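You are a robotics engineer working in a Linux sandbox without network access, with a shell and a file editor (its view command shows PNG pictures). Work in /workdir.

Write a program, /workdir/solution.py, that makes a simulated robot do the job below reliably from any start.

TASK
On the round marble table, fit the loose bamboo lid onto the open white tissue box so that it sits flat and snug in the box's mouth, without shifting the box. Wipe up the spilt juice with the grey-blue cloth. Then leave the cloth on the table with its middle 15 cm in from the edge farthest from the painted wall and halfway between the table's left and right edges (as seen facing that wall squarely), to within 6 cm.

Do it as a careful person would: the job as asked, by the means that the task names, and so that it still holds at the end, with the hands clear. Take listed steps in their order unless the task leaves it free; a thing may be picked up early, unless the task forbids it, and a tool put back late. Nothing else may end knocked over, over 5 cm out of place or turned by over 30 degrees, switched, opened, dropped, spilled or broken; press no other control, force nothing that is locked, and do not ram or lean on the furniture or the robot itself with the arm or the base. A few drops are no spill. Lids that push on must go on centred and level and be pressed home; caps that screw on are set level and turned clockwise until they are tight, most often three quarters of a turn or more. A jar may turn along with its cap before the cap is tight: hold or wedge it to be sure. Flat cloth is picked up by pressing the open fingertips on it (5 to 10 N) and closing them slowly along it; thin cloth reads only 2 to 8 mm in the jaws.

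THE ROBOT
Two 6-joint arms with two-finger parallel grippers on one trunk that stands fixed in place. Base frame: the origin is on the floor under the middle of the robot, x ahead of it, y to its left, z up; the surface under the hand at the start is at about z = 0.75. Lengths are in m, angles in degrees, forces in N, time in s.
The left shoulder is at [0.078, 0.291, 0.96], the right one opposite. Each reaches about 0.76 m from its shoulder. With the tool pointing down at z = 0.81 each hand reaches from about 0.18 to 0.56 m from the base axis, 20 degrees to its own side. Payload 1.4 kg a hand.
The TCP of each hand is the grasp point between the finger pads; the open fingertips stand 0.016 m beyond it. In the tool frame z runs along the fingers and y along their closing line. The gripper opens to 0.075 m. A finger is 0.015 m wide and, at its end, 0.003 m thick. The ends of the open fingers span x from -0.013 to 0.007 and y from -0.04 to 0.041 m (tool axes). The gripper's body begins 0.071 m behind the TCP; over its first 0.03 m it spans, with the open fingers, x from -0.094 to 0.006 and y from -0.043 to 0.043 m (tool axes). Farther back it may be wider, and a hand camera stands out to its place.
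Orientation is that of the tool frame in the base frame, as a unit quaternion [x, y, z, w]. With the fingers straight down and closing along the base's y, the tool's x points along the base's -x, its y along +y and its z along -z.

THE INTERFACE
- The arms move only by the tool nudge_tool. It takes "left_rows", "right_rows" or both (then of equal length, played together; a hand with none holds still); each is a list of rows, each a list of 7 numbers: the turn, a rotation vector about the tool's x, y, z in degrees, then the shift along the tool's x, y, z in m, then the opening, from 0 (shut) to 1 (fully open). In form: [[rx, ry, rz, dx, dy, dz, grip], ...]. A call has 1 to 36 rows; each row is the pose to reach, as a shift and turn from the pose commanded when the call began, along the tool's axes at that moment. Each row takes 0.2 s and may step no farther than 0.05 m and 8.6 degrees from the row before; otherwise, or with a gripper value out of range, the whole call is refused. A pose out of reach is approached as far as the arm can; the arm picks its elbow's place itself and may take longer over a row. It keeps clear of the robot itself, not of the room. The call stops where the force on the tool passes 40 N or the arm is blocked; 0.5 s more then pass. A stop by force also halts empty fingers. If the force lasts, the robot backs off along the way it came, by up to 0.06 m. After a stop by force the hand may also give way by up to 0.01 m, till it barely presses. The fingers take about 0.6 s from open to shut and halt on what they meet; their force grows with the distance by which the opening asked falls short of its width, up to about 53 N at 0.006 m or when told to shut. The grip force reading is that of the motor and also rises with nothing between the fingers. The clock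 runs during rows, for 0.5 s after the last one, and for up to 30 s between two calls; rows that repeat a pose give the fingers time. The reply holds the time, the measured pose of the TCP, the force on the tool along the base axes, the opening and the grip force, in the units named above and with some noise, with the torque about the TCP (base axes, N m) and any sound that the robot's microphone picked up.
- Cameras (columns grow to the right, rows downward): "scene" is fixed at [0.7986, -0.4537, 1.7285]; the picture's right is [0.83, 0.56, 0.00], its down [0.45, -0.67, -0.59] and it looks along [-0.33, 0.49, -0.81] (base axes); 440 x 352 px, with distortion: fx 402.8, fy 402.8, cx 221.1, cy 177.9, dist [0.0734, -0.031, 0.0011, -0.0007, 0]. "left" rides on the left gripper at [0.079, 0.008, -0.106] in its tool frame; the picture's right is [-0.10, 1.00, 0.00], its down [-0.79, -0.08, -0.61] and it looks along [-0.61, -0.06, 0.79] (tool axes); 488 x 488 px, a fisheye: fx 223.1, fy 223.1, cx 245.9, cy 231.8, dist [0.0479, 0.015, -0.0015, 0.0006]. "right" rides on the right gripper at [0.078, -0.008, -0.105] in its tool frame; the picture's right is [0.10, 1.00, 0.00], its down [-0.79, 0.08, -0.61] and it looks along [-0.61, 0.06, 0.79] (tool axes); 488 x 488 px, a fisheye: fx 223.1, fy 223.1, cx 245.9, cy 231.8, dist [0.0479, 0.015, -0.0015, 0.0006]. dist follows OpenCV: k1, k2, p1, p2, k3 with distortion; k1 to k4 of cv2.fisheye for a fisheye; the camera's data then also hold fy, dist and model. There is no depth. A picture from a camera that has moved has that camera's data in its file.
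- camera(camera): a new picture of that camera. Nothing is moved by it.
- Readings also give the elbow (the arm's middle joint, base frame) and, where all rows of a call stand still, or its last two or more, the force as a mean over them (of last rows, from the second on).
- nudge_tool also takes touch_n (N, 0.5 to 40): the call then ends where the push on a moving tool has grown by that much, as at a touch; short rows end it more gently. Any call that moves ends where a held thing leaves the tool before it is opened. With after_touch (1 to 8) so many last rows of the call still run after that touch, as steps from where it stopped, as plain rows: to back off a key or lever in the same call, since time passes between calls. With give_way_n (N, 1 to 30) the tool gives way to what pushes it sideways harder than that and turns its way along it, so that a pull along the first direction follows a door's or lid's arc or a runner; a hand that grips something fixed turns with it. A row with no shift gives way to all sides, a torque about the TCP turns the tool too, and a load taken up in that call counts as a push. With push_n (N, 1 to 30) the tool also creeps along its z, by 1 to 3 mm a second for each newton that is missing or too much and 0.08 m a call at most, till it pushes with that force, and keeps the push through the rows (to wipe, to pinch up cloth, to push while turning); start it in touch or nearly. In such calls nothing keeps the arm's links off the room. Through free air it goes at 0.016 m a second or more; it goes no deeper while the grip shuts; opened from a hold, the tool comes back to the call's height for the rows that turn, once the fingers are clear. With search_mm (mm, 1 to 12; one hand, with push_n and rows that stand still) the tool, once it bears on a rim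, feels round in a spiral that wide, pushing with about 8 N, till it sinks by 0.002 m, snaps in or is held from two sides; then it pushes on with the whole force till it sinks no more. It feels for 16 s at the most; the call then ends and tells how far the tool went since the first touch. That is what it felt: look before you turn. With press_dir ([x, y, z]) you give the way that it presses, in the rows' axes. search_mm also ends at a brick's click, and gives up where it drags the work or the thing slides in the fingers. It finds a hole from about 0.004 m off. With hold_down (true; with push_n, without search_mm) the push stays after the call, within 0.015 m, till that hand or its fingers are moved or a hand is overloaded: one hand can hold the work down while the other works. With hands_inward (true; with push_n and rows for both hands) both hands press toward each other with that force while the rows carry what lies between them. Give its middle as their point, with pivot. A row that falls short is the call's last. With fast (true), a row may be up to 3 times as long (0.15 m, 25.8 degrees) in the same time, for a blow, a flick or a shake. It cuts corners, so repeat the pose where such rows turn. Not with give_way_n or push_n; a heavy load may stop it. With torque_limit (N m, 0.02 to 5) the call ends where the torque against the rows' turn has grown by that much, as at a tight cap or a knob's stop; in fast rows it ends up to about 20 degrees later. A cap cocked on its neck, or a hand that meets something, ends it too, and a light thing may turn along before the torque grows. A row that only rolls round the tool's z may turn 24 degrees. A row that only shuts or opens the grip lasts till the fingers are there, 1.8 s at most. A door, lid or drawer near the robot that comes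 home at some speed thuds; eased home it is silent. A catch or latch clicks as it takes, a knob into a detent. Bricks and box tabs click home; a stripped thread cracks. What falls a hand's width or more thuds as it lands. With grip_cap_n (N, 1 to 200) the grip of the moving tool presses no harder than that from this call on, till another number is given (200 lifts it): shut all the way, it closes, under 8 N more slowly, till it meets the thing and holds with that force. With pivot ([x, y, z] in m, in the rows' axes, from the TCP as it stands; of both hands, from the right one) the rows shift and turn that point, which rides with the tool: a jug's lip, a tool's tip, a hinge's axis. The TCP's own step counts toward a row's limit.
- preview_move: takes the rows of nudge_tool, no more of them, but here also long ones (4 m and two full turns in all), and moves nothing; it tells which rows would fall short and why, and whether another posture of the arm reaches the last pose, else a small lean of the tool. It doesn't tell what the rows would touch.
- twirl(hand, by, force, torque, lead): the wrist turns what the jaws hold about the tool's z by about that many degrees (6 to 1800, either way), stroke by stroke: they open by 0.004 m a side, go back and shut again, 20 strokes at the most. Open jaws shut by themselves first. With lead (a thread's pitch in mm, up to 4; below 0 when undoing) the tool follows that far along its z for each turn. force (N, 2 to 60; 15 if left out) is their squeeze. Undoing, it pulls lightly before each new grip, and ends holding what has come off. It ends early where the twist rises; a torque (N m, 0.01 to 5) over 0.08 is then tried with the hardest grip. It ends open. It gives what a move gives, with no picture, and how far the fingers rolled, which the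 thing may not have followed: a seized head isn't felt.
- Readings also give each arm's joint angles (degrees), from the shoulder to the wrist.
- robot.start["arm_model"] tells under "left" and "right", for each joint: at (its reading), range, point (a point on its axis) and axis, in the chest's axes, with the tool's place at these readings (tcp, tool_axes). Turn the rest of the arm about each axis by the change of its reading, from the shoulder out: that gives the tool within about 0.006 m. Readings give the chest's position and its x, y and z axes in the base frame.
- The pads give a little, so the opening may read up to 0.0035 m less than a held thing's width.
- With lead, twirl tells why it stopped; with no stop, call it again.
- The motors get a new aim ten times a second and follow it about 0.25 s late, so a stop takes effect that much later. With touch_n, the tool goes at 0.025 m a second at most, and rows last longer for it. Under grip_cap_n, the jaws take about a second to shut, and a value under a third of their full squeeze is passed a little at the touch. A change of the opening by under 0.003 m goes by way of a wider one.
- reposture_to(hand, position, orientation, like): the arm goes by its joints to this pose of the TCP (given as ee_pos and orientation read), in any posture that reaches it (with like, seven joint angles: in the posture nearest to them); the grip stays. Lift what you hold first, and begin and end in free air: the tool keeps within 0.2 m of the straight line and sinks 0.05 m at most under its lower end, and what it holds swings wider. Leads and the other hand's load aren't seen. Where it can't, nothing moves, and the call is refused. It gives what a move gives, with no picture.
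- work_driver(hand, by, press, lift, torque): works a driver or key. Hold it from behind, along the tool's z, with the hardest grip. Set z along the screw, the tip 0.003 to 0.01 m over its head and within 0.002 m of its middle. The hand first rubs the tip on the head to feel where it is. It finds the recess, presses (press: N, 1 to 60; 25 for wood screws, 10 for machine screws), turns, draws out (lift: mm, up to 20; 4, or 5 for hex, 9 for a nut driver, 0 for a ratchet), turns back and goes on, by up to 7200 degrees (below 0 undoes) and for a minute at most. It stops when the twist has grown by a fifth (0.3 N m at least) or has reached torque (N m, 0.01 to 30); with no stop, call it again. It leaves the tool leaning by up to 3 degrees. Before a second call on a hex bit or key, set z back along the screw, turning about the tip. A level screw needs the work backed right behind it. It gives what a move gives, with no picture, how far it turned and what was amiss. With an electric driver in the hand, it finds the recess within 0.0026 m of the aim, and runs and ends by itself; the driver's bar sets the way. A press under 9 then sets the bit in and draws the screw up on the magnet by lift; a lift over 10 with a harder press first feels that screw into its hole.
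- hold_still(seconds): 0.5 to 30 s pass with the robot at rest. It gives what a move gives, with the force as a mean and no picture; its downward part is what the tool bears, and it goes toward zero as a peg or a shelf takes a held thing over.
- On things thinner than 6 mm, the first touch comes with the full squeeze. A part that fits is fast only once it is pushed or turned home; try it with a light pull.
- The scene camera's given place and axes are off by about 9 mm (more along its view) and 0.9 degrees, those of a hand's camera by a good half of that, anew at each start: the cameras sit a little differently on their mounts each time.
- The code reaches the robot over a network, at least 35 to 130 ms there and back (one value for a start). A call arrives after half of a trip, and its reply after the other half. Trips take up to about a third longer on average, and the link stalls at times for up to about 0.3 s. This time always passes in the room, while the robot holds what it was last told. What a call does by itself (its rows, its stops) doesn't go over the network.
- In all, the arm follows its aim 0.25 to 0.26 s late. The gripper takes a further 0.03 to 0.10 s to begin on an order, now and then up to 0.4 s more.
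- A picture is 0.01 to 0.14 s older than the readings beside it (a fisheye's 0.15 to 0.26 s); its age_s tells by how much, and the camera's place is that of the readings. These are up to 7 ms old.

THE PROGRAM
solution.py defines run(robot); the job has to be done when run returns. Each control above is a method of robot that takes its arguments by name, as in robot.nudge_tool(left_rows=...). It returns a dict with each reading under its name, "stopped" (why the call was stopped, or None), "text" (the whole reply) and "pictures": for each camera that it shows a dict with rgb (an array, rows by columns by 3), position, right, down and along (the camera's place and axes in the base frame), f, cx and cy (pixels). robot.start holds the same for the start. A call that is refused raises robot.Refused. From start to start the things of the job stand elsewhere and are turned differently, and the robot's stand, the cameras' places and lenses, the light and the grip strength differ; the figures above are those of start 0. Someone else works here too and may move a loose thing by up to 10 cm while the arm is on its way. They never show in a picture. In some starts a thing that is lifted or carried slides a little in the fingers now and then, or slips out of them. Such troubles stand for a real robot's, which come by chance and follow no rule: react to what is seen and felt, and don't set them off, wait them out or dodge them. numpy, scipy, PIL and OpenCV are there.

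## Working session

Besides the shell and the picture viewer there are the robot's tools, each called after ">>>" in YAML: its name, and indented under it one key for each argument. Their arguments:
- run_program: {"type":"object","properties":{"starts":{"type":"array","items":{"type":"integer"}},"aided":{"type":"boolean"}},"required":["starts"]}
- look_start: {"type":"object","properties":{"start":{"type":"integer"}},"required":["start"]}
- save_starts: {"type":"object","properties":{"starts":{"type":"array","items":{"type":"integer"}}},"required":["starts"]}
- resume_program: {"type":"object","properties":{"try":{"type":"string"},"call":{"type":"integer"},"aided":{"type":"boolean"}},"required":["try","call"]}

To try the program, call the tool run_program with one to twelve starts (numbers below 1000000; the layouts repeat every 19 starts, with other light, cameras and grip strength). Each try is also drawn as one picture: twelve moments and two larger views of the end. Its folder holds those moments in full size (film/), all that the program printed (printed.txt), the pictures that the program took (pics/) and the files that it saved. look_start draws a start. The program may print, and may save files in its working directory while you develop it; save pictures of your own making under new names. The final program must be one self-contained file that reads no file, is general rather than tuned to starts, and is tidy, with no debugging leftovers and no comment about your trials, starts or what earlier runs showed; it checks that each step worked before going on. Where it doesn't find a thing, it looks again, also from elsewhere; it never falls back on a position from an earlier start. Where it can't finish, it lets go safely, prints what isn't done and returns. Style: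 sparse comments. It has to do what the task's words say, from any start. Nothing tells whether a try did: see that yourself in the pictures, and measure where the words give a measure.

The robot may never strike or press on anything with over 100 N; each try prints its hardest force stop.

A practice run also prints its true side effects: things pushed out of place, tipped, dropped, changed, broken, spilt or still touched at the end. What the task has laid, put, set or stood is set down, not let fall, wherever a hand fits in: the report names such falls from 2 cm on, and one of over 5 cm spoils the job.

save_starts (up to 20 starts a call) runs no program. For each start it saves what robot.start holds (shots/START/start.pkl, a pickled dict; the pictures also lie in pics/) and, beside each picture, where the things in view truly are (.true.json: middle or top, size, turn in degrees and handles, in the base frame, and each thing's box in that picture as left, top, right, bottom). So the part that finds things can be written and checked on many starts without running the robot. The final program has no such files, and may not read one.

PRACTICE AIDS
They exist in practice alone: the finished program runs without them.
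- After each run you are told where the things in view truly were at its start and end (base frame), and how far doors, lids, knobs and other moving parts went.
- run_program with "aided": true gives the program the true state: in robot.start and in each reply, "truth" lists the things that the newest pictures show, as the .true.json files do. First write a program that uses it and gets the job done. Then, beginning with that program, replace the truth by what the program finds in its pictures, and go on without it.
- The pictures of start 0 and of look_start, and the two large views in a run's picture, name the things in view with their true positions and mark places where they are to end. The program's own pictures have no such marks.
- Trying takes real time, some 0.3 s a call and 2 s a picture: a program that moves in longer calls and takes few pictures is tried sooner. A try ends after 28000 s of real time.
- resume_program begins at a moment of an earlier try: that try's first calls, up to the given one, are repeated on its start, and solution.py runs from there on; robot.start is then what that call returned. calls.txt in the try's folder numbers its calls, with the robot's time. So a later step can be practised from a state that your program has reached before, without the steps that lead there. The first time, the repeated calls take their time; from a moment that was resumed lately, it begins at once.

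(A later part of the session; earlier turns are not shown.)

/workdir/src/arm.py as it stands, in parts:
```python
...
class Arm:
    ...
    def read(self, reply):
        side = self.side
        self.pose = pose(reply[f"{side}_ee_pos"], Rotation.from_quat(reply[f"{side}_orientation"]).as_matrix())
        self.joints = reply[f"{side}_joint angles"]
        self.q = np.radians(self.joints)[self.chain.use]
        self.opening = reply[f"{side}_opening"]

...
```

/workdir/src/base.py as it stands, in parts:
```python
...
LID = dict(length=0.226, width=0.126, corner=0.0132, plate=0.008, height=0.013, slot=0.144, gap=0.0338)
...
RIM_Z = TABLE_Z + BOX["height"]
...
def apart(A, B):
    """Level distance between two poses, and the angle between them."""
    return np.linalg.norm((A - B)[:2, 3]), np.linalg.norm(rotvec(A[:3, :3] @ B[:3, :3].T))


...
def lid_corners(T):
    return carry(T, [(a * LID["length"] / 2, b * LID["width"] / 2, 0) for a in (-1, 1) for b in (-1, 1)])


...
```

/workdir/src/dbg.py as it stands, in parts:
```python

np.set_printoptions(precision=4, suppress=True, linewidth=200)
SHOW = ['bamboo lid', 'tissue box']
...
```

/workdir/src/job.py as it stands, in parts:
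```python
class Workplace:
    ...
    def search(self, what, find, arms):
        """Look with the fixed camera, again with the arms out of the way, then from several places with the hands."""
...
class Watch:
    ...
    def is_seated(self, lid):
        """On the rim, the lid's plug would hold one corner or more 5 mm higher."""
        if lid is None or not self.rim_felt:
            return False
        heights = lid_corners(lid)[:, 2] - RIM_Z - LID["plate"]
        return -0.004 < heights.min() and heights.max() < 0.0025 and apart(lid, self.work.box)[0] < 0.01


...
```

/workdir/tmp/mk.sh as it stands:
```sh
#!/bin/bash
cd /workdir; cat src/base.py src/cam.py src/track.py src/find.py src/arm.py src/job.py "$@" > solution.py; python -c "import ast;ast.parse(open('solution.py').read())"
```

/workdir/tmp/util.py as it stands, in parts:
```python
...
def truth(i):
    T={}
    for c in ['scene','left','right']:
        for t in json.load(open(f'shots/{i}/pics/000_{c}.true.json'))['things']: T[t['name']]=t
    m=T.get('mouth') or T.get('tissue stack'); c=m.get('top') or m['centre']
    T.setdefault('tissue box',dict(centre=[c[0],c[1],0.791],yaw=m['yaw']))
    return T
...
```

```bash
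cd /workdir; for s in 6 11; do grep -v "follow_lid" runs/016_start$s/printed.txt | sed -n '1,/SURVEY/p' | cut -c1-200; echo; done
```

```text
#1 look scene bambo [0.513, 0.217, 0.756] y-142.0 t0 [0.75, 0.763]
    find_table ([ 0.5983 -0.0329  0.75  ], 0.401)
#2 look scene bambo [0.513, 0.217, 0.756] y-142.0 t0 [0.75, 0.763]
    find_box ([661.3  43.9 832. ] yaw -43.54 tilt [ 0. -0.], 0.819)
    viewpoint [ 625.4 -166.8  961.6] yaw -131.54 tilt [24.42 27.56]
#3 t7 n r [ 0.6265 -0.166   0.9683] F [1.8, 0.4, 1.6] op 0.0  
#4 t8 n r [ 0.6266 -0.1664  0.9679] F [-2.89, -0.23, -0.25] op 0.0  
#5 look right bambo [0.513, 0.217, 0.756] y-142.0 t0 [0.75, 0.763] tissu [0.665, 0.043, 0.791] y-45.0 t0 [0.75, 0.832]
    find_box ([662.1  36.8 837.4] yaw -43.91 tilt [-0.91  0.89], 0.565)
    viewpoint [658.8 -85.5 995.9] yaw -131.91 tilt [31.35 34.93]
#6 t12 n r [ 0.6603 -0.0869  0.993 ] F [4.2, 0.3, 0.9] op 0.0  
#7 t13 n r [ 0.6603 -0.0869  0.9929] F [3.37, 0.41, 0.89] op 0.0  
#8 look right bambo [0.513, 0.217, 0.756] y-142.0 t0 [0.75, 0.763] tissu [0.665, 0.043, 0.791] y-45.0 t0 [0.75, 0.832]
    find_box ([665.8  37.1 836.8] yaw -42.18 tilt [-1.16  0.59], 0.647)
#9 look right bambo [0.513, 0.217, 0.756] y-142.0 t0 [0.75, 0.763] tissu [0.665, 0.043, 0.791] y-45.0 t0 [0.75, 0.832]
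#10 look scene bambo [0.513, 0.217, 0.756] y-142.0 t0 [0.75, 0.763] tissu [0.665, 0.043, 0.791] y-45.0 t0 [0.75, 0.832]
    find_lid ([504.9 216.5 763. ] yaw 38.31 tilt [ 0. -0.], 0.952)
    spot [504.9 216.5 763. ] yaw 38.31 tilt [0. 0.]
    plan_grip ([504.9 216.5 763. ] yaw 38.31 tilt [0. 0.], [-35. -40.   4.] yaw 180.00 tilt [36.83  0.  ])
#11 t20 n l [0.5008 0.1628 0.8924] F [-4.1, 2.6, -0.8] op 0.0748  
#12 look left bambo [0.513, 0.217, 0.756] y-142.0 t0 [0.75, 0.763] tissu [0.665, 0.043, 0.791] y-45.0 t0 [0.75, 0.832]
#13 t22 n l [0.5173 0.1616 0.8147] F [0.7, -0.8, 0.9] op 0.0748  
#14 look left bambo [0.483, 0.223, 0.756] y-140.0 t0 [0.75, 0.763] tissu [0.665, 0.043, 0.791] y-45.0 t0 [0.75, 0.832]
    straddle None
    plan_grip ([517.9 216.4 763. ] yaw 38.93 tilt [0. 0.], [-35. -40.   4.] yaw 180.00 tilt [36.83  0.  ])
#15 t25 n l [0.5151 0.1631 0.8833] F [-0.4, 0.5, -1.7] op 0.0748  
#16 t26 n l [0.5158 0.1626 0.884 ] F [5.2, -3.1, -0.6] op 0.0748  
#17 look left bambo [0.483, 0.223, 0.756] y-140.0 t0 [0.75, 0.763] tissu [0.665, 0.043, 0.791] y-45.0 t0 [0.75, 0.832]
#18 t29 n l [0.4905 0.1687 0.8154] F [0.8, -1.4, 1.5] op 0.0748  
#19 look left bambo [0.483, 0.223, 0.756] y-140.0 t0 [0.75, 0.763] tissu [0.665, 0.043, 0.791] y-45.0 t0 [0.75, 0.832]
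#20 t31 n l [0.4862 0.1704 0.7723] F [-0.9, 0.9, 1.6] op 0.0748  
#21 t32 n l [0.4877 0.1697 0.7667] F [-1.3, 0.7, 0.9] op 0.0748  
#22 t33 n l [0.4885 0.1694 0.7643] F [-1.2, 0.4, 5.0] op 0.0748  
#23 t34 n l [0.4885 0.1696 0.7642] F [-1.4, 0.0, 4.8] op 0.0748  
#24 t35 n l [0.4885 0.1697 0.7648] F [1.6, -0.4, -1.2] op 0.0748  
#25 look left bambo [0.483, 0.223, 0.756] y-140.0 t0 [0.75, 0.763] tissu [0.665, 0.043, 0.791] y-45.0 t0 [0.75, 0.832]
    straddle [489.1 224.4 759.6] yaw 41.65 tilt [0.9  0.71]
#26 t37 n l [0.4874 0.1706 0.765 ] F [0.85, -0.2, 0.01] op 0.0464  
#27 look left bambo [0.484, 0.222, 0.757] y-139.0 t0 [0.75, 0.763] tissu [0.665, 0.043, 0.791] y-45.0 t0 [0.75, 0.832]
#28 t40 n l [0.4822 0.1714 0.898 ] F [1.5, 0.4, -2.9] op 0.0464  
#29 look left bambo [0.478, 0.222, 0.889] y-139.0 t2 [0.878, 0.9] tissu [0.665, 0.043, 0.791] y-45.0 t0 [0.75, 0.832]
    pick [-25.7  37.6  27.5] yaw 179.86 tilt [-36.87  -0.11]
#30 t44 n l [0.6021 0.037  0.9003] F [-7.9, 2.6, -2.5] op 0.0464  
#31 look right bambo [0.651, 0.043, 0.891] y137.0 t1 [0.883, 0.9] tissu [0.665, 0.043, 0.791] y-45.0 t0 [0.75, 0.832]
    REL [-10.7  -9.2  65.5] yaw 1.01 tilt [ 0.23 -1.31]
    box_stayed True
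#32 t46 n l [0.6153 0.0299 0.8987] F [0.2, 1.1, -0.2] op 0.0464  
#33 t49 n l [0.6179 0.0309 0.8621] F [0.7, -1.4, 0.0] op 0.0464  
#34 look right bambo [0.665, 0.045, 0.852] y146.0 t0 [0.845, 0.86] tissu [0.665, 0.043, 0.791] y-45.0 t0 [0.75, 0.832]
    REL [-2.5  3.8 25.8] yaw 10.00 tilt [-0.14 -0.77]
#35 t50 n l [0.616  0.0259 0.8866] F [-4.3, 2.4, -2.3] op 0.0464  
#36 t53 n l [0.618  0.0266 0.8584] F [-1.5, 0.1, 0.4] op 0.0464  
#37 look right bambo [0.665, 0.04, 0.848] y146.0 t1 [0.839, 0.857] tissu [0.665, 0.043, 0.791] y-45.0 t0 [0.75, 0.832]
    REL [ 0.9  0.1 21.2] yaw 9.58 tilt [-0.18  0.7 ]
#38 t54 n l [0.6196 0.0266 0.8492] F [-5.3, 2.1, -0.6] op 0.0464  
#39 t56 n l [0.6219 0.0255 0.851 ] F [-1.96, 0.32, 0.22] op 0.0626  
#40 look right bambo [0.667, 0.039, 0.838] y145.0 t0 [0.832, 0.845] tissu [0.665, 0.043, 0.791] y-45.0 t0 [0.75, 0.832]
    REL [ 2.7  1.6 11.5] yaw 9.63 tilt [-0.15 -0.67]
    SEATED False [10.3 11.7 11.3 12.7] [ 2.7  1.6 11.5] yaw 9.63 tilt [-0.15 -0.67]
    FELT True lid [665.8  38.1 843.5] yaw -32.55 tilt [-0.56 -0.4 ] box [663.7  40.6 830.5] yaw -41.98 tilt [-0.56 -0.4 ]
#41 t58 n l [0.6216 0.025  0.8511] F [2.42, -1.49, 1.29] op 0.0459  
#42 t60 n l [0.6175 0.0277 0.871 ] F [-14.4, 5.4, -2.6] op 0.0459  
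#43 t61 n l [0.611  0.0307 0.8733] F [13.2, -6.1, -1.3] op 0.0459  
#44 t64 n l [0.6167 0.0346 0.8583] F [-1.5, 1.0, -0.1] op 0.0459  
#45 look right bambo [0.664, 0.042, 0.846] y136.0 t1 [0.836, 0.856] tissu [0.665, 0.043, 0.791] y-45.0 t0 [0.75, 0.832]
    REL [ 0.  -0.5 20.6] yaw 0.84 tilt [ 1.25 -1.08]
#46 t65 n l [0.6126 0.0338 0.878 ] F [13.4, -5.1, -1.0] op 0.0459  
#47 t68 n l [0.6167 0.0363 0.8602] F [0.0, 0.3, 0.2] op 0.0459  
#48 look right bambo [0.664, 0.043, 0.848] y136.0 t0 [0.841, 0.855] tissu [0.665, 0.043, 0.791] y-45.0 t0 [0.75, 0.832]
    REL [-1.   0.1 22.4] yaw 0.07 tilt [-0.07  0.1 ]
#49 t70 n l [0.6167 0.0367 0.8473] F [0.2, -0.9, 0.6] op 0.0459  
#50 t72 n l [0.6197 0.0358 0.8489] F [-3.5, 0.93, 0.1] op 0.0621  
#51 look right bambo [0.664, 0.043, 0.834] y136.0 t0 [0.828, 0.841] tissu [0.665, 0.043, 0.791] y-45.0 t0 [0.75, 0.832]
    REL [-1.3  0.5  8.8] yaw -0.15 tilt [ 0.1  -0.04]
    SEATED True [9.  9.1 8.6 8.7] [-1.3  0.5  8.8] yaw -0.15 tilt [ 0.1  -0.04]
    seat True
#52 t74 n l [0.6216 0.0358 0.8887] F [-8.9, 2.9, -2.7] op 0.0621  
#53 t75 n l [0.6249 0.0344 0.9328] F [1.4, -0.2, 1.1] op 0.0621  
#54 t79 n l [0.2427 0.4187 1.0181] F [3.6, 0.6, 0.4] op 0.0621  
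#55 look right bambo [0.664, 0.043, 0.834] y136.0 t0 [0.828, 0.841] tissu [0.665, 0.043, 0.791] y-45.0 t0 [0.75, 0.832]
    SEATED True [8.9 8.8 8.7 8.6] [-1.2  0.4  8.8] yaw -0.13 tilt [0.06 0.05]
#56 t83 n r [ 0.2427 -0.2183  1.0199] F [2.6, 0.8, 1.6] op 0.0  
#57 look scene micro [0.373, -0.054, 0.757] yNone tNone 0.778
    find_lid ([659.6  44.8 840. ] yaw -43.46 tilt [ 0. -0.], 0.966)
#58 look scene micro [0.373, -0.054, 0.757] yNone tNone 0.778
    find_table ([ 0.6031 -0.0378  0.75  ], 0.399)
#59 look scene micro [0.373, -0.054, 0.757] yNone tNone 0.778
    find_lid ([663.7  40.7 840. ] yaw -43.50 tilt [-0.  0.], 0.961)
    find_wall [0.6947 0.7193 0.    ]
#60 look scene micro [0.373, -0.054, 0.757] yNone tNone 0.778
    find_lid ([663.6  40.6 840. ] yaw -43.46 tilt [-0.  0.], 0.965)
    SURVEY box [663.7  40.6 832. ] yaw -41.98 tilt [ 0. -0.] centre [ 0.6031 -0.0378  0.75  ] 0.3990235578609375 goal [ 0.4301 -0.2169  0.75  ] spill n=666 [ 0.474 -0.291  0.75 ]

#1 look scene bambo [0.411, 0.286, 0.756] y-28.0 t0 [0.75, 0.763] tissu [0.595, 0.113, 0.791] y-45.0 t0 [0.75, 0.832]
    find_table ([0.5533 0.0116 0.75  ], 0.387)
#2 look scene bambo [0.411, 0.286, 0.756] y-28.0 t0 [0.75, 0.763] tissu [0.595, 0.113, 0.791] y-45.0 t0 [0.75, 0.832]
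    find_box ([609.5  89.7 832. ] yaw -44.83 tilt [0. 0.], 0.653)
    viewpoint [ 566.8 -122.4  950.5] yaw -132.83 tilt [22.34 24.1 ]
#3 t6 n r [ 0.5629 -0.1236  0.9523] F [-6.5, -1.0, -1.8] op 0.0  
#4 t8 n r [ 0.563  -0.1236  0.9523] F [-6.55, -1.28, -1.62] op 0.0  
#5 look right bambo [0.411, 0.286, 0.756] y-28.0 t0 [0.75, 0.763] tissu [0.595, 0.113, 0.791] y-45.0 t0 [0.75, 0.832]
    find_box ([598.2 107.6 824.3] yaw -46.62 tilt [1.88 0.77], 0.670)
    viewpoint [592.7 -17.3 961.6] yaw -134.62 tilt [25.87 26.21]
#6 t11 n r [ 0.5889 -0.0206  0.9448] F [10.9, 3.3, 1.2] op 0.0  
#7 t13 n r [ 0.5907 -0.0203  0.9468] F [8.7, 3.66, 0.94] op 0.0  
#8 t14 n r [ 0.5907 -0.0203  0.9468] F [9.32, 4.12, 0.96] op 0.0  
#9 look right bambo [0.411, 0.286, 0.756] y-28.0 t0 [0.75, 0.763] tissu [0.595, 0.113, 0.791] y-45.0 t0 [0.75, 0.832]
    find_box ([601.  111.4 827.8] yaw -45.33 tilt [2.34 0.77], 0.781)
#10 look right bambo [0.411, 0.286, 0.756] y-28.0 t0 [0.75, 0.763] tissu [0.595, 0.113, 0.791] y-45.0 t0 [0.75, 0.832]
#11 look scene bambo [0.411, 0.286, 0.756] y-28.0 t0 [0.75, 0.763] tissu [0.595, 0.113, 0.791] y-45.0 t0 [0.75, 0.832]
    find_lid ([438.1 251.2 763. ] yaw -27.63 tilt [0. 0.], 0.686)
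    find_box ([608.2  89.  832. ] yaw -43.59 tilt [0. 0.], 0.550)
    find_lid ([438.2 251.1 763. ] yaw -27.68 tilt [0. 0.], 0.778)
    spot [438.2 251.1 763. ] yaw -27.68 tilt [0. 0.]
    plan_grip ([438.2 251.1 763. ] yaw -27.68 tilt [0. 0.], [-35. -40.   4.] yaw 180.00 tilt [28.65  0.  ])
#12 t21 n l [0.388  0.2319 0.8903] F [1.5, -0.8, 1.0] op 0.0753  
#13 look left bambo [0.411, 0.286, 0.756] y-28.0 t0 [0.75, 0.763] tissu [0.595, 0.113, 0.791] y-45.0 t0 [0.75, 0.832]
#14 t24 n l [0.3804 0.2697 0.8126] F [0.1, -1.7, 2.2] op 0.0753  
#15 look left bambo [0.411, 0.286, 0.756] y-28.0 t0 [0.75, 0.763] tissu [0.595, 0.113, 0.791] y-45.0 t0 [0.75, 0.832]
#16 t26 n l [0.3758 0.2694 0.7716] F [0.3, -1.0, 2.0] op 0.0753  
#17 t27 n l [0.376  0.269  0.7684] F [-2.9, 0.4, 9.5] op 0.0752  
#18 t28 n l [0.376  0.2691 0.7681] F [-5.1, 0.9, 14.7] op 0.0752  
#19 t29 n l [0.3759 0.2682 0.7691] F [1.6, 0.0, -2.1] op 0.0753  
#20 look left bambo [0.411, 0.286, 0.756] y-28.0 t0 [0.75, 0.763] tissu [0.595, 0.113, 0.791] y-45.0 t0 [0.75, 0.832]
    straddle [422.8 283.2 766.1] yaw -29.16 tilt [-1.89 -2.03]
#21 t32 n l [0.3755 0.2685 0.769 ] F [0.64, 0.01, 0.12] op 0.0461  
#22 look left bambo [0.415, 0.292, 0.757] y-29.0 t0 [0.75, 0.763] tissu [0.595, 0.113, 0.791] y-45.0 t0 [0.75, 0.832]
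#23 t34 n l [0.3653 0.2686 0.9016] F [-0.1, 0.5, -3.4] op 0.046  
#24 look left bambo [0.403, 0.292, 0.887] y-29.0 t3 [0.875, 0.9] tissu [0.595, 0.113, 0.791] y-45.0 t0 [0.75, 0.832]
    pick [-27.3  43.8  21.4] yaw -179.26 tilt [-28.4   -0.11]
#25 t37 n l [0.546  0.1102 0.9038] F [-9.3, 3.7, -2.4] op 0.046  
#26 look right bambo [0.589, 0.128, 0.887] y-43.0 t4 [0.872, 0.902] tissu [0.595, 0.113, 0.791] y-45.0 t0 [0.75, 0.832]
    REL [-14.9   7.   61.2] yaw 1.32 tilt [2.23 3.41]
    box_stayed True
#27 t39 n l [0.548  0.0747 0.9013] F [0.7, 0.7, -1.0] op 0.046  
#28 t42 n l [0.553  0.0819 0.8772] F [-0.3, 0.4, -0.9] op 0.046  
#29 look right bambo [0.594, 0.104, 0.862] y-36.0 t1 [0.854, 0.87] tissu [0.595, 0.113, 0.791] y-45.0 t0 [0.75, 0.832]
    REL [ 6.  -4.9 35.5] yaw 8.82 tilt [ 0.66 -0.61]
#30 t42 n l [0.5486 0.08   0.8768] F [4.4, -2.4, -3.1] op 0.046  
#31 t45 n l [0.5516 0.0885 0.8593] F [2.2, -1.1, 0.3] op 0.046  
#32 look right bambo [0.592, 0.111, 0.844] y-35.0 t1 [0.836, 0.851] tissu [0.595, 0.113, 0.791] y-45.0 t0 [0.75, 0.832]
    REL [-0.3 -1.2 17.2] yaw 9.14 tilt [-0.18  0.45]
#33 t47 n l [0.5523 0.0893 0.8536] F [-6.8, 2.4, 0.3] op 0.046  
#34 t48 n l [0.5525 0.0894 0.8538] F [-3.03, 0.35, -0.11] op 0.0623  
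#35 look right bambo [0.593, 0.111, 0.838] y-35.0 t0 [0.832, 0.845] tissu [0.595, 0.113, 0.791] y-45.0 t0 [0.75, 0.832]
    REL [ 0.2  0.2 11.6] yaw 9.43 tilt [-0.02 -0.15]
    SEATED False [11.3 11.7 11.5 11.8] [ 0.2  0.2 11.6] yaw 9.43 tilt [-0.02 -0.15]
    FELT True lid [606.2 113.  843.6] yaw -35.90 tilt [-0.12 -0.1 ] box [607.1 114.4 830.6] yaw -45.32 tilt [-0.12 -0.1 ]
#36 t51 n l [0.554  0.089  0.8544] F [-3.14, 0.69, 0.14] op 0.0464  
#37 t52 n l [0.5502 0.0908 0.8662] F [-1.2, 0.2, -3.0] op 0.0464  
#38 t53 n l [0.5476 0.0897 0.877 ] F [7.1, -2.7, -3.9] op 0.0464  
#39 t56 n l [0.5512 0.0983 0.8633] F [-1.8, -0.1, -0.2] op 0.0464  
#40 look right bambo [0.593, 0.115, 0.848] y-44.0 t1 [0.84, 0.855] tissu [0.595, 0.113, 0.791] y-45.0 t0 [0.75, 0.832]
    REL [-2.2  0.5 22.7] yaw 0.69 tilt [ 0.47 -0.38]
#41 t57 n l [0.5479 0.0922 0.8761] F [-6.2, 2.3, -3.9] op 0.0464  
#42 t60 n l [0.5535 0.0976 0.8619] F [0.1, -0.1, -0.1] op 0.0464  
#43 look right bambo [0.595, 0.114, 0.846] y-44.0 t0 [0.839, 0.854] tissu [0.595, 0.113, 0.791] y-45.0 t0 [0.75, 0.832]
    REL [ 0.   1.  21.5] yaw 0.28 tilt [-0.24 -0.07]
#44 t61 n l [0.5471 0.0933 0.874 ] F [-1.1, 0.9, -4.4] op 0.0464  
#45 t63 n l [0.5517 0.097  0.8616] F [-6.4, 0.9, 0.1] op 0.0464  
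#46 look right bambo [0.594, 0.113, 0.846] y-45.0 t0 [0.839, 0.853] tissu [0.595, 0.113, 0.791] y-45.0 t0 [0.75, 0.832]
    REL [-0.3 -0.2 21.5] yaw 0.19 tilt [ 0.25 -0.  ]
#47 t65 n l [0.5526 0.0971 0.8505] F [0.9, 0.1, 0.4] op 0.0464  
#48 t67 n l [0.5533 0.0972 0.8507] F [-3.37, 1.06, 0.62] op 0.0622  
#49 look right bambo [0.595, 0.113, 0.834] y-45.0 t0 [0.828, 0.841] tissu [0.595, 0.113, 0.791] y-45.0 t0 [0.75, 0.832]
    REL [0.2 0.9 9.2] yaw -0.04 tilt [0.12 0.09]
    SEATED True [9.5 9.3 9.  8.8] [0.2 0.9 9.2] yaw -0.04 tilt [0.12 0.09]
    seat True
#50 t69 n l [0.5568 0.0974 0.8821] F [1.0, -0.4, -3.1] op 0.0622  
#51 t70 n l [0.5568 0.0977 0.9132] F [0.0, 0.1, -2.5] op 0.0622  
#52 t74 n l [0.2428 0.4196 1.0178] F [2.4, 0.7, 0.0] op 0.0622  
#53 look right bambo [0.595, 0.113, 0.834] y-45.0 t0 [0.828, 0.841] tissu [0.595, 0.113, 0.791] y-45.0 t0 [0.75, 0.832]
    SEATED True [9.1 8.9 8.7 8.4] [0.3 1.1 8.8] yaw -0.01 tilt [0.11 0.1 ]
#54 t78 n r [ 0.2413 -0.2173  1.0196] F [1.3, 1.7, 0.7] op 0.0  
#55 look scene micro [0.303, 0.016, 0.757] yNone tNone 0.778
    find_lid ([609.7  91.2 840. ] yaw -44.61 tilt [0. 0.], 0.724)
#56 look scene micro [0.303, 0.016, 0.757] yNone tNone 0.778
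    find_table ([0.5497 0.0389 0.75  ], 0.392)
#57 look scene micro [0.303, 0.016, 0.757] yNone tNone 0.778
    find_lid ([609.  111.8 840. ] yaw -44.97 tilt [-0.  0.], 0.898)
    find_wall [0.7193 0.6947 0.    ]
#58 look scene micro [0.303, 0.016, 0.757] yNone tNone 0.778
    find_lid ([609.  111.9 840. ] yaw -44.97 tilt [-0.  0.], 0.899)
    SURVEY box [607.1 114.4 832. ] yaw -45.32 tilt [ 0. -0.] centre [0.5497 0.0389 0.75  ] 0.39195838066730815 goal [ 0.3757 -0.1292  0.75  ] spill n=648 [ 0.418 -0.212  0.75 ]
```

View /workdir/runs/016_start11/film.png

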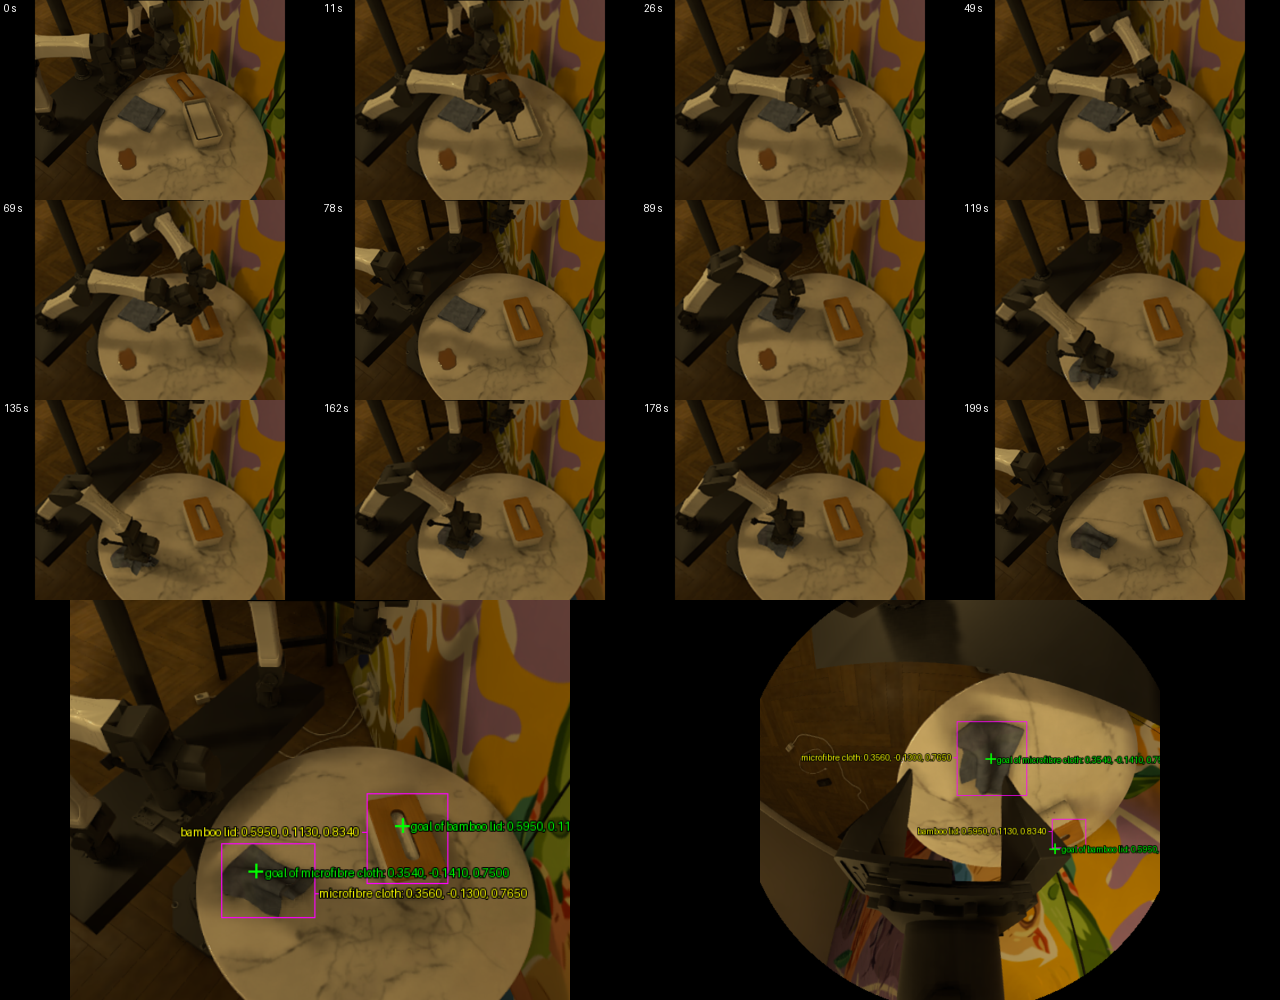

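```bash
cd /workdir; python - <<'E'
s=open('src/job.py').read()
s=s.replace('''        """On the rim, the lid's plug would hold one corner or more 5 mm higher."""
        if lid is None or not self.rim_felt:
            return False
        heights = lid_corners(lid)[:, 2] - RIM_Z - LID["plate"]
        return -0.004 < heights.min() and heights.max() < 0.0025 and apart(lid, self.work.box)[0] < 0.01''','''        """With its plug on the rim, one corner or more would stand by the lid's whole height over it."""
        if lid is None or not self.rim_felt:
            return False
        sunk = RIM_Z + LID["height"] - lid_corners(lid)[:, 2]
        return 0.0021 < sunk.min() and sunk.max() < 0.009 and apart(lid, self.work.box)[0] < 0.01''')
open('src/job.py','w').write(s)
s=open('src/dbg.py').read()
s=s.replace("np.set_printoptions(","import builtins\n_LOG = open('log.txt', 'w')\ndef print(*a):\n    builtins.print(*a, file=_LOG, flush=True)\n    if a and str(a[0]).startswith(('Done', 'Stopped')): builtins.print(*a)\nnp.set_printoptions(",1)
open('src/dbg.py','w').write(s)
E
tmp/mk.sh src/dbg.py
```

```text
(no output)
```

>>> run_program:
  starts: [0,1,2,3,4,5,7,8,9,10,12,13]
  aided: true

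```text
start 0: the program ran to its end; ended at 245 s after 163 calls; force stops 0; side effects: none; picture: runs/017_start0/film.png
truly, at the start (base frame, m): bamboo lid middle [0.479, 0.371, 0.756], turned 46.0 degrees; mouth top [0.63, 0.148, 0.827], turned -45.0 degrees; microfibre cloth middle [0.338, 0.052, 0.757], its own corners [[0.42, -0.021, 0.772], [0.443, -0.016, 0.753], [0.441, -0.018, 0.757], [0.416, -0.021, 0.757]], 26% lying open; round marble table top [0.568, 0.073, 0.75], turned -45.0 degrees; tissue middle [0.628, 0.146, 0.818], its own corners [[0.532, 0.182, 0.818], [0.665, 0.051, 0.818], [0.665, 0.051, 0.819], [0.532, 0.182, 0.819]], 55% lying open; tissue stack middle [0.63, 0.148, 0.786], turned -45.0 degrees; tissue box middle [0.63, 0.148, 0.791], turned -45.0 degrees
truly, at the end (base frame, m): bamboo lid middle [0.63, 0.148, 0.834], turned -45.0 degrees; mouth top [0.63, 0.149, 0.827], turned -45.0 degrees; microfibre cloth middle [0.376, -0.098, 0.774], its own corners [[0.464, -0.154, 0.755], [0.469, -0.139, 0.751], [0.474, -0.136, 0.757], [0.456, -0.134, 0.759]], 15% lying open; round marble table top [0.568, 0.073, 0.75], turned -45.0 degrees
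Done: the lid is seated, the juice is gone and the cloth lies 1.2 cm from its place.

start 1: the program ran to its end; ended at 234 s after 155 calls; force stops 0; side effects: none; picture: runs/017_start1/film.png
truly, at the start (base frame, m): bamboo lid middle [0.501, 0.359, 0.756], turned 54.0 degrees; mouth top [0.63, 0.148, 0.827], turned -45.0 degrees; microfibre cloth middle [0.338, 0.052, 0.757], its own corners [[0.42, -0.021, 0.772], [0.443, -0.016, 0.753], [0.441, -0.018, 0.757], [0.416, -0.021, 0.757]], 26% lying open; round marble table top [0.568, 0.073, 0.75], turned -45.0 degrees
truly, at the end (base frame, m): bamboo lid middle [0.631, 0.148, 0.834], turned -45.0 degrees; mouth top [0.63, 0.148, 0.827], turned -45.0 degrees; microfibre cloth middle [0.343, -0.123, 0.768], its own corners [[0.408, -0.092, 0.76], [0.423, -0.076, 0.751], [0.422, -0.08, 0.753], [0.4, -0.09, 0.756]], 16% lying open; round marble table top [0.568, 0.073, 0.75], turned -45.0 degrees
Done: the lid is seated, the juice is gone and the cloth lies 2.2 cm from its place.

start 2: the program ran to its end; ended at 213 s after 125 calls; force stops 0; side effects: none; picture: runs/017_start2/film.png
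truly, at the start (base frame, m): bamboo lid middle [0.422, 0.291, 0.756], turned 132.0 degrees; mouth top [0.595, 0.113, 0.827], turned -45.0 degrees; microfibre cloth middle [0.303, 0.016, 0.757], its own corners [[0.385, -0.057, 0.772], [0.407, -0.052, 0.753], [0.406, -0.053, 0.757], [0.381, -0.056, 0.757]], 26% lying open; round marble table top [0.533, 0.038, 0.75], turned -45.0 degrees; tissue middle [0.592, 0.111, 0.818], its own corners [[0.497, 0.146, 0.818], [0.629, 0.016, 0.818], [0.629, 0.016, 0.819], [0.497, 0.146, 0.819]], 55% lying open
truly, at the end (base frame, m): bamboo lid middle [0.595, 0.112, 0.834], turned 135.0 degrees; mouth top [0.595, 0.113, 0.827], turned -45.0 degrees; microfibre cloth middle [0.352, -0.128, 0.768], its own corners [[0.362, -0.056, 0.751], [0.379, -0.047, 0.751], [0.371, -0.056, 0.751], [0.359, -0.063, 0.754]], 16% lying open; round marble table top [0.533, 0.038, 0.75], turned -45.0 degrees
Done: the lid is seated, the juice is gone and the cloth lies 0.4 cm from its place.

start 3: the program ran to its end; ended at 161 s after 100 calls; force stops 0; side effects: none; picture: runs/017_start3/film.png
truly, at the start (base frame, m): bamboo lid middle [0.409, 0.209, 0.756], turned 35.0 degrees; mouth top [0.595, 0.043, 0.827], turned -45.0 degrees; microfibre cloth middle [0.303, -0.054, 0.757], its own corners [[0.385, -0.127, 0.772], [0.407, -0.122, 0.753], [0.406, -0.123, 0.757], [0.381, -0.126, 0.757]], 26% lying open; round marble table top [0.533, -0.033, 0.75], turned -45.0 degrees; tissue middle [0.592, 0.04, 0.818], its own corners [[0.497, 0.076, 0.818], [0.629, -0.055, 0.818], [0.629, -0.055, 0.819], [0.497, 0.076, 0.819]], 55% lying open; tissue stack middle [0.595, 0.043, 0.786], turned -45.0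 degrees; tissue box middle [0.595, 0.043, 0.791], turned -45.0 degrees
truly, at the end (base frame, m): bamboo lid middle [0.594, 0.042, 0.834], turned -45.0 degrees; mouth top [0.595, 0.043, 0.827], turned -45.0 degrees; microfibre cloth middle [0.355, -0.187, 0.768], its own corners [[0.403, -0.155, 0.751], [0.426, -0.133, 0.751], [0.424, -0.139, 0.751], [0.403, -0.153, 0.753]], 17% lying open; round marble table top [0.533, -0.033, 0.75], turned -45.0 degrees
Done: the lid is seated, the juice is gone and the cloth lies 2.6 cm from its place.

start 4: the program ran to its end; ended at 165 s after 102 calls; force stops 0; side effects: none; picture: runs/017_start4/film.png
truly, at the start (base frame, m): bamboo lid middle [0.353, 0.174, 0.756], turned -44.0 degrees; mouth top [0.595, 0.043, 0.827], turned -45.0 degrees; microfibre cloth middle [0.303, -0.054, 0.757], its own corners [[0.385, -0.127, 0.772], [0.407, -0.122, 0.753], [0.406, -0.123, 0.757], [0.381, -0.126, 0.757]], 26% lying open; round marble table top [0.533, -0.033, 0.75], turned -45.0 degrees; tissue middle [0.592, 0.04, 0.818], its own corners [[0.497, 0.076, 0.818], [0.629, -0.055, 0.818], [0.629, -0.055, 0.819], [0.497, 0.076, 0.819]], 55% lying open; tissue stack middle [0.595, 0.043, 0.786], turned -45.0 degrees; tissue box middle [0.595, 0.043, 0.791], turned -45.0 degrees
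truly, at the end (base frame, m): bamboo lid middle [0.596, 0.043, 0.834], turned -44.0 degrees; mouth top [0.595, 0.043, 0.827], turned -45.0 degrees; microfibre cloth middle [0.373, -0.218, 0.767], its own corners [[0.411, -0.183, 0.751], [0.435, -0.156, 0.753], [0.43, -0.158, 0.751], [0.414, -0.18, 0.753]], 17% lying open; round marble table top [0.533, -0.033, 0.75], turned -45.0 degrees
Done: the lid is seated, the juice is gone and the cloth lies 2.2 cm from its place.

start 5: the program ran to its end; ended at 233 s after 138 calls; force stops 0; side effects: none; picture: runs/017_start5/film.png
truly, at the start (base frame, m): bamboo lid middle [0.464, 0.3, 0.756], turned 44.0 degrees; mouth top [0.63, 0.078, 0.827], turned -45.0 degrees; microfibre cloth middle [0.338, -0.019, 0.757], its own corners [[0.42, -0.092, 0.772], [0.443, -0.087, 0.753], [0.441, -0.088, 0.757], [0.416, -0.091, 0.757]], 26% lying open; round marble table top [0.568, 0.003, 0.75], turned -45.0 degrees
truly, at the end (base frame, m): bamboo lid middle [0.63, 0.078, 0.834], turned -45.0 degrees; mouth top [0.63, 0.078, 0.827], turned -45.0 degrees; microfibre cloth middle [0.347, -0.153, 0.766], its own corners [[0.385, -0.095, 0.751], [0.404, -0.074, 0.752], [0.403, -0.08, 0.751], [0.38, -0.093, 0.753]], 18% lying open; round marble table top [0.568, 0.003, 0.75], turned -45.0 degrees
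Done: the lid is seated, the juice is gone and the cloth lies 1.8 cm from its place.

start 7: the program ran to its end; ended at 169 s after 106 calls; force stops 0; side effects: none; picture: runs/017_start7/film.png
truly, at the start (base frame, m): bamboo lid middle [0.479, 0.31, 0.756], turned 42.0 degrees; mouth top [0.595, 0.113, 0.827], turned -45.0 degrees; microfibre cloth middle [0.303, 0.016, 0.757], its own corners [[0.385, -0.057, 0.772], [0.407, -0.052, 0.753], [0.406, -0.053, 0.757], [0.381, -0.056, 0.757]], 26% lying open; round marble table top [0.533, 0.038, 0.75], turned -45.0 degrees; tissue middle [0.592, 0.111, 0.818], its own corners [[0.497, 0.146, 0.818], [0.629, 0.016, 0.818], [0.629, 0.016, 0.819], [0.497, 0.146, 0.819]], 55% lying open
truly, at the end (base frame, m): bamboo lid middle [0.595, 0.112, 0.834], turned -45.0 degrees; mouth top [0.595, 0.113, 0.827], turned -45.0 degrees; microfibre cloth middle [0.364, -0.128, 0.766], its own corners [[0.408, -0.1, 0.751], [0.43, -0.075, 0.752], [0.427, -0.082, 0.751], [0.405, -0.099, 0.752]], 17% lying open; round marble table top [0.533, 0.038, 0.75], turned -45.0 degrees
Done: the lid is seated, the juice is gone and the cloth lies 1.7 cm from its place.

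start 8: the program ran to its end; ended at 206 s after 125 calls; force stops 0; side effects: none; picture: runs/017_start8/film.png
truly, at the start (base frame, m): bamboo lid middle [0.435, 0.236, 0.756], turned -49.0 degrees; mouth top [0.63, 0.078, 0.827], turned -45.0 degrees; microfibre cloth middle [0.338, -0.019, 0.757], its own corners [[0.42, -0.092, 0.772], [0.443, -0.087, 0.753], [0.441, -0.088, 0.757], [0.416, -0.091, 0.757]], 26% lying open; round marble table top [0.568, 0.003, 0.75], turned -45.0 degrees; tissue middle [0.628, 0.076, 0.818], its own corners [[0.532, 0.111, 0.818], [0.665, -0.019, 0.818], [0.665, -0.019, 0.819], [0.532, 0.111, 0.819]], 55% lying open
truly, at the end (base frame, m): bamboo lid middle [0.63, 0.078, 0.834], turned -45.0 degrees; mouth top [0.63, 0.078, 0.827], turned -45.0 degrees; microfibre cloth middle [0.395, -0.163, 0.766], its own corners [[0.458, -0.136, 0.751], [0.478, -0.116, 0.751], [0.474, -0.122, 0.751], [0.453, -0.133, 0.753]], 16% lying open; round marble table top [0.568, 0.003, 0.75], turned -45.0 degrees
Done: the lid is seated, the juice is gone and the cloth lies 2.2 cm from its place.

start 9: the program ran to its end; ended at 160 s after 101 calls; force stops 0; side effects: none; picture: runs/017_start9/film.png
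truly, at the start (base frame, m): bamboo lid middle [0.436, 0.321, 0.756], turned 122.0 degrees; mouth top [0.63, 0.148, 0.827], turned -45.0 degrees; microfibre cloth middle [0.338, 0.052, 0.757], its own corners [[0.42, -0.021, 0.772], [0.443, -0.016, 0.753], [0.441, -0.018, 0.757], [0.416, -0.021, 0.757]], 26% lying open; round marble table top [0.568, 0.073, 0.75], turned -45.0 degrees
truly, at the end (base frame, m): bamboo lid middle [0.63, 0.148, 0.834], turned 135.0 degrees; mouth top [0.63, 0.148, 0.827], turned -45.0 degrees; microfibre cloth middle [0.391, -0.087, 0.764], its own corners [[0.454, -0.073, 0.751], [0.474, -0.05, 0.751], [0.479, -0.062, 0.751], [0.455, -0.073, 0.753]], 19% lying open; round marble table top [0.568, 0.073, 0.75], turned -45.0 degrees
Done: the lid is seated, the juice is gone and the cloth lies 1.9 cm from its place.

start 10: the program ran to its end; ended at 205 s after 125 calls; force stops 0; side effects: none; picture: runs/017_start10/film.png
truly, at the start (base frame, m): bamboo lid middle [0.39, 0.285, 0.756], turned -31.0 degrees; mouth top [0.595, 0.113, 0.827], turned -45.0 degrees; microfibre cloth middle [0.303, 0.016, 0.757], its own corners [[0.385, -0.056, 0.772], [0.407, -0.051, 0.753], [0.406, -0.053, 0.757], [0.381, -0.056, 0.757]], 26% lying open; round marble table top [0.533, 0.038, 0.75], turned -45.0 degrees; tissue middle [0.592, 0.111, 0.818], its own corners [[0.497, 0.147, 0.818], [0.629, 0.016, 0.818], [0.629, 0.016, 0.819], [0.497, 0.147, 0.819]], 55% lying open; tissue stack middle [0.595, 0.113, 0.786], turned -45.0 degrees; tissue box middle [0.595, 0.113, 0.791], turned -45.0 degrees
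truly, at the end (base frame, m): bamboo lid middle [0.594, 0.113, 0.834], turned -45.0 degrees; mouth top [0.595, 0.113, 0.827], turned -45.0 degrees; microfibre cloth middle [0.329, -0.153, 0.766], its own corners [[0.397, -0.131, 0.751], [0.41, -0.102, 0.751], [0.408, -0.11, 0.751], [0.387, -0.124, 0.752]], 16% lying open; round marble table top [0.533, 0.038, 0.75], turned -45.0 degrees
Done: the lid is seated, the juice is gone and the cloth lies 1.1 cm from its place.

start 12: the program ran to its end; ended at 187 s after 125 calls; force stops 0; side effects: none; picture: runs/017_start12/film.png
truly, at the start (base frame, m): bamboo lid middle [0.45, 0.26, 0.756], turned 133.0 degrees; mouth top [0.63, 0.078, 0.827], turned -45.0 degrees; microfibre cloth middle [0.338, -0.019, 0.757], its own corners [[0.42, -0.092, 0.772], [0.443, -0.087, 0.753], [0.441, -0.088, 0.757], [0.416, -0.091, 0.757]], 26% lying open; round marble table top [0.568, 0.003, 0.75], turned -45.0 degrees; tissue middle [0.628, 0.076, 0.818], its own corners [[0.532, 0.111, 0.818], [0.665, -0.019, 0.818], [0.665, -0.019, 0.819], [0.532, 0.111, 0.819]], 55% lying open; tissue stack middle [0.63, 0.078, 0.786], turned -45.0 degrees; tissue box middle [0.63, 0.078, 0.791], turned -45.0 degrees
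truly, at the end (base frame, m): bamboo lid middle [0.631, 0.078, 0.834], turned 135.0 degrees; mouth top [0.63, 0.078, 0.827], turned -45.0 degrees; microfibre cloth middle [0.389, -0.151, 0.766], its own corners [[0.441, -0.108, 0.751], [0.459, -0.09, 0.751], [0.455, -0.095, 0.751], [0.437, -0.109, 0.753]], 16% lying open; round marble table top [0.568, 0.003, 0.75], turned -45.0 degrees
Done: the lid is seated, the juice is gone and the cloth lies 2.7 cm from its place.

start 13: the program ran to its end; ended at 206 s after 132 calls; force stops 0; side effects: none; picture: runs/017_start13/film.png
truly, at the start (base frame, m): bamboo lid middle [0.372, 0.269, 0.756], turned 148.0 degrees; mouth top [0.595, 0.113, 0.827], turned -45.0 degrees; microfibre cloth middle [0.303, 0.016, 0.757], its own corners [[0.385, -0.056, 0.772], [0.407, -0.051, 0.753], [0.406, -0.053, 0.757], [0.381, -0.056, 0.757]], 26% lying open; round marble table top [0.533, 0.038, 0.75], turned -45.0 degrees; tissue middle [0.592, 0.111, 0.818], its own corners [[0.497, 0.147, 0.818], [0.629, 0.016, 0.818], [0.629, 0.016, 0.819], [0.497, 0.147, 0.819]], 55% lying open; tissue stack middle [0.595, 0.113, 0.786], turned -45.0 degrees; tissue box middle [0.595, 0.113, 0.791], turned -45.0 degrees
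truly, at the end (base frame, m): bamboo lid middle [0.596, 0.112, 0.834], turned 135.0 degrees; mouth top [0.595, 0.113, 0.827], turned -45.0 degrees; microfibre cloth middle [0.32, -0.143, 0.769], its own corners [[0.38, -0.08, 0.751], [0.386, -0.106, 0.753], [0.386, -0.116, 0.757], [0.364, -0.121, 0.758]], 15% lying open; round marble table top [0.533, 0.038, 0.75], turned -45.0 degrees
Done: the lid is seated, the juice is gone and the cloth lies 2.1 cm from its place.
```

```bash
cd /workdir; ls runs/017_start1; cat > tmp/summ.py <<'E'
import re,sys,glob,numpy as np
sys.path.insert(0,'tmp')
exec(open('tmp/util.py').read())
def nums(s): return [float(x) for x in re.findall(r'-?\d+\.?\d*',s)]
for d in sorted(glob.glob(f'runs/{sys.argv[1]}_start*'),key=lambda d:int(d.split('start')[1])):
    n=int(d.split('start')[1]); f=glob.glob(d+'/**/log.txt',recursive=True)
    if not f: print(d,'no log'); continue
    L=open(f[0]).read(); c=np.array(truth(n%19)['round marble table']['top'][:2]); g=c-0.179
    cnt=lambda p:len(re.findall(p,L))
    print(n,'picks',cnt(r'\n    pick \['),'/',cnt(r'\n    pick '),'strNone',cnt('straddle None'),'setup',cnt('viewpoint'),'REL',cnt('REL'),'seatF',cnt('SEATED False'),'felt',cnt('FELT True'),'/',cnt('FELT'),'take',cnt('    take'),'juice',re.findall(r'juice_left (\S+)',L),'stops',cnt('stopped in'),'oor',cnt('out of reach'))
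    m=re.findall(r'SEATED True (\[.*?\]) (\[.*?\]) yaw (\S+)',L)
    if m: print('     seated',*m[-1], ' felt', [(round(nums(a)[2]-845,1),nums(a)[4:6]) for a in re.findall(r'FELT \w+ lid (.*?) box',L)])
    m=re.search(r'SURVEY box (\[.*?\]).*centre (\[.*?\]) (\S+) goal (\[.*?\])',L)
    if m:
        b=np.array(nums(m[1])[:2])/1000-truth(n%19)['tissue box']['centre'][:2]; ce=np.array(nums(m[2])[:2])-c; ge=np.array(nums(m[4])[:2])-g
        w=nums(re.findall(r'find_wall (.*)',L)[-1])
        s=f'     boxerr {(b*1000).round()} centre {(ce*1000).round()} r {float(m[3]):.3f} wall {np.degrees(np.arctan2(w[1],w[0])):.0f} goalerr {(ge*1000).round()} rel {((ge-ce)*1000).round()}'
        cl=re.findall(r'look scene micro (\[.*?\]).*\n    find_cloth (\[.*?\])',L)
        for t,e in cl[-1:]:
            t=np.array(nums(t)[:2]); e=np.array(nums(e)[:2]); s+=f' | clothbias-centre {((e-t-ce)*1000).round()} true miss {np.linalg.norm(t-g)*1000:.0f}'
        print(s)
E
python tmp/summ.py 017
```

```text
calls.txt
film
film.png
log.txt
pics
printed.txt
solution.py
0 picks 1 / 2 strNone 0 setup 2 REL 10 seatF 1 felt 1 / 1 take 2 juice ['[]', '[]'] stops 2 oor 0
     seated [9.  8.8 8.9 8.7] [1.1 0.4 8.8] -0.39  felt [(-1.3, [0.04, -0.21])]
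     boxerr [12. 13.] centre [16. 12.] r 0.396 wall 44 goalerr [18. 20.] rel [2. 8.] | clothbias-centre [ 5. -6.] true miss 15
1 picks 1 / 1 strNone 0 setup 2 REL 9 seatF 1 felt 1 / 1 take 3 juice ['[]', '[]'] stops 2 oor 1
     seated [8.7 8.9 8.3 8.5] [0.8 1.3 8.6] -0.19  felt [(-0.9, [0.05, -0.13])]
     boxerr [-4.  1.] centre [-4. -3.] r 0.401 wall 46 goalerr [ 1. -5.] rel [ 5. -2.] | clothbias-centre [31.  7.] true miss 49
2 picks 1 / 1 strNone 0 setup 2 REL 7 seatF 1 felt 1 / 1 take 2 juice ['[]', '[]'] stops 2 oor 0
     seated [8.7 8.4 8.7 8.4] [0.9 0.8 8.5] -0.00  felt [(-1.7, [-0.23, -0.77])]
     boxerr [12.  6.] centre [17.  8.] r 0.394 wall 44 goalerr [20. 18.] rel [ 4. 10.] | clothbias-centre [6. 1.] true miss 13
3 picks 1 / 1 strNone 0 setup 2 REL 7 seatF 1 felt 1 / 1 take 1 juice ['[]', '[]'] stops 2 oor 0
     seated [8.9 8.9 8.5 8.5] [-0.1  0.3  8.7] -0.25  felt [(-1.6, [-0.2, -0.19])]
     boxerr [2. 1.] centre [-2. -3.] r 0.397 wall 44 goalerr [-0.  5.] rel [2. 8.] | clothbias-centre [-3.  8.] true miss 25
4 picks 1 / 1 strNone 0 setup 2 REL 8 seatF 1 felt 1 / 1 take 1 juice ['[]', '[]'] stops 0 oor 0
     seated [8.7 8.6 9.2 9.1] [0.1 1.6 8.9] -0.09  felt [(-1.5, [0.02, -0.37])]
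     boxerr [ -5. -12.] centre [ -4. -18.] r 0.400 wall 46 goalerr [  1. -19.] rel [ 5. -1.] | clothbias-centre [8. 5.] true miss 20
5 picks 1 / 1 strNone 0 setup 2 REL 10 seatF 1 felt 1 / 1 take 2 juice ['[]', '[]'] stops 0 oor 0
     seated [9.3 8.6 9.9 9.2] [-0.1 -0.2  9.3] -0.35  felt [(-0.9, [-0.3, -0.34])]
     boxerr [-3.  8.] centre [-4. 10.] r 0.396 wall 44 goalerr [-2. 18.] rel [2. 8.] | clothbias-centre [30. -4.] true miss 48
7 picks 1 / 1 strNone 0 setup 2 REL 8 seatF 1 felt 1 / 1 take 1 juice ['[]', '[]'] stops 0 oor 0
     seated [9.3 9.  8.8 8.6] [1.3 0.7 8.9] 0.12  felt [(-1.1, [-0.27, -0.05])]
     boxerr [12.  2.] centre [14. -1.] r 0.396 wall 44 goalerr [16.  7.] rel [2. 8.] | clothbias-centre [ 1. 10.] true miss 16
8 picks 1 / 1 strNone 0 setup 2 REL 13 seatF 2 felt 1 / 1 take 1 juice ['[]', '[]'] stops 0 oor 0
     seated [8.9 8.7 8.9 8.7] [-0.   0.3  8.8] -0.19  felt [(-2.2, [-0.01, -0.8])]
     boxerr [-3. -3.] centre [-7. -4.] r 0.397 wall 46 goalerr [ 1. -2.] rel [8. 2.] | clothbias-centre [15.  6.] true miss 14
9 picks 1 / 1 strNone 0 setup 2 REL 8 seatF 1 felt 1 / 1 take 1 juice ['[]', '[]'] stops 0 oor 0
     seated [8.9 8.8 9.1 9. ] [ 0.4 -0.1  9. ] -0.20  felt [(-1.3, [-0.03, -0.27])]
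     boxerr [-6.  2.] centre [-4.  2.] r 0.395 wall 44 goalerr [-2. 11.] rel [3. 9.] | clothbias-centre [4. 8.] true miss 19
10 picks 1 / 1 strNone 0 setup 2 REL 8 seatF 1 felt 1 / 1 take 2 juice ['[]', '[]'] stops 2 oor 0
     seated [9.1 8.5 9.4 8.9] [-0.8 -0.3  9. ] -0.16  felt [(-1.5, [-0.12, -0.31])]
     boxerr [ 5. 18.] centre [ 6. 15.] r 0.400 wall 44 goalerr [ 5. 21.] rel [-1.  5.] | clothbias-centre [22.  6.] true miss 28
12 picks 1 / 1 strNone 2 setup 2 REL 9 seatF 1 felt 1 / 1 take 1 juice ['[]', '[]'] stops 0 oor 0
     seated [8.3 8.3 8.4 8.3] [0.5 1.1 8.3] -0.13  felt [(-1.4, [-0.18, -0.25])]
     boxerr [1. 2.] centre [-0. -2.] r 0.402 wall 44 goalerr [-3.  1.] rel [-3.  4.] | clothbias-centre [8. 3.] true miss 25
13 picks 1 / 1 strNone 0 setup 2 REL 9 seatF 1 felt 1 / 1 take 2 juice ['[]', '[]'] stops 0 oor 0
     seated [9.6 9.5 8.7 8.6] [1.3 0.6 9.1] -0.05  felt [(-1.5, [-0.23, -0.06])]
     boxerr [-1.  4.] centre [-4.  6.] r 0.399 wall 44 goalerr [-4. 12.] rel [-0.  6.] | clothbias-centre [14.  1.] true miss 34
```

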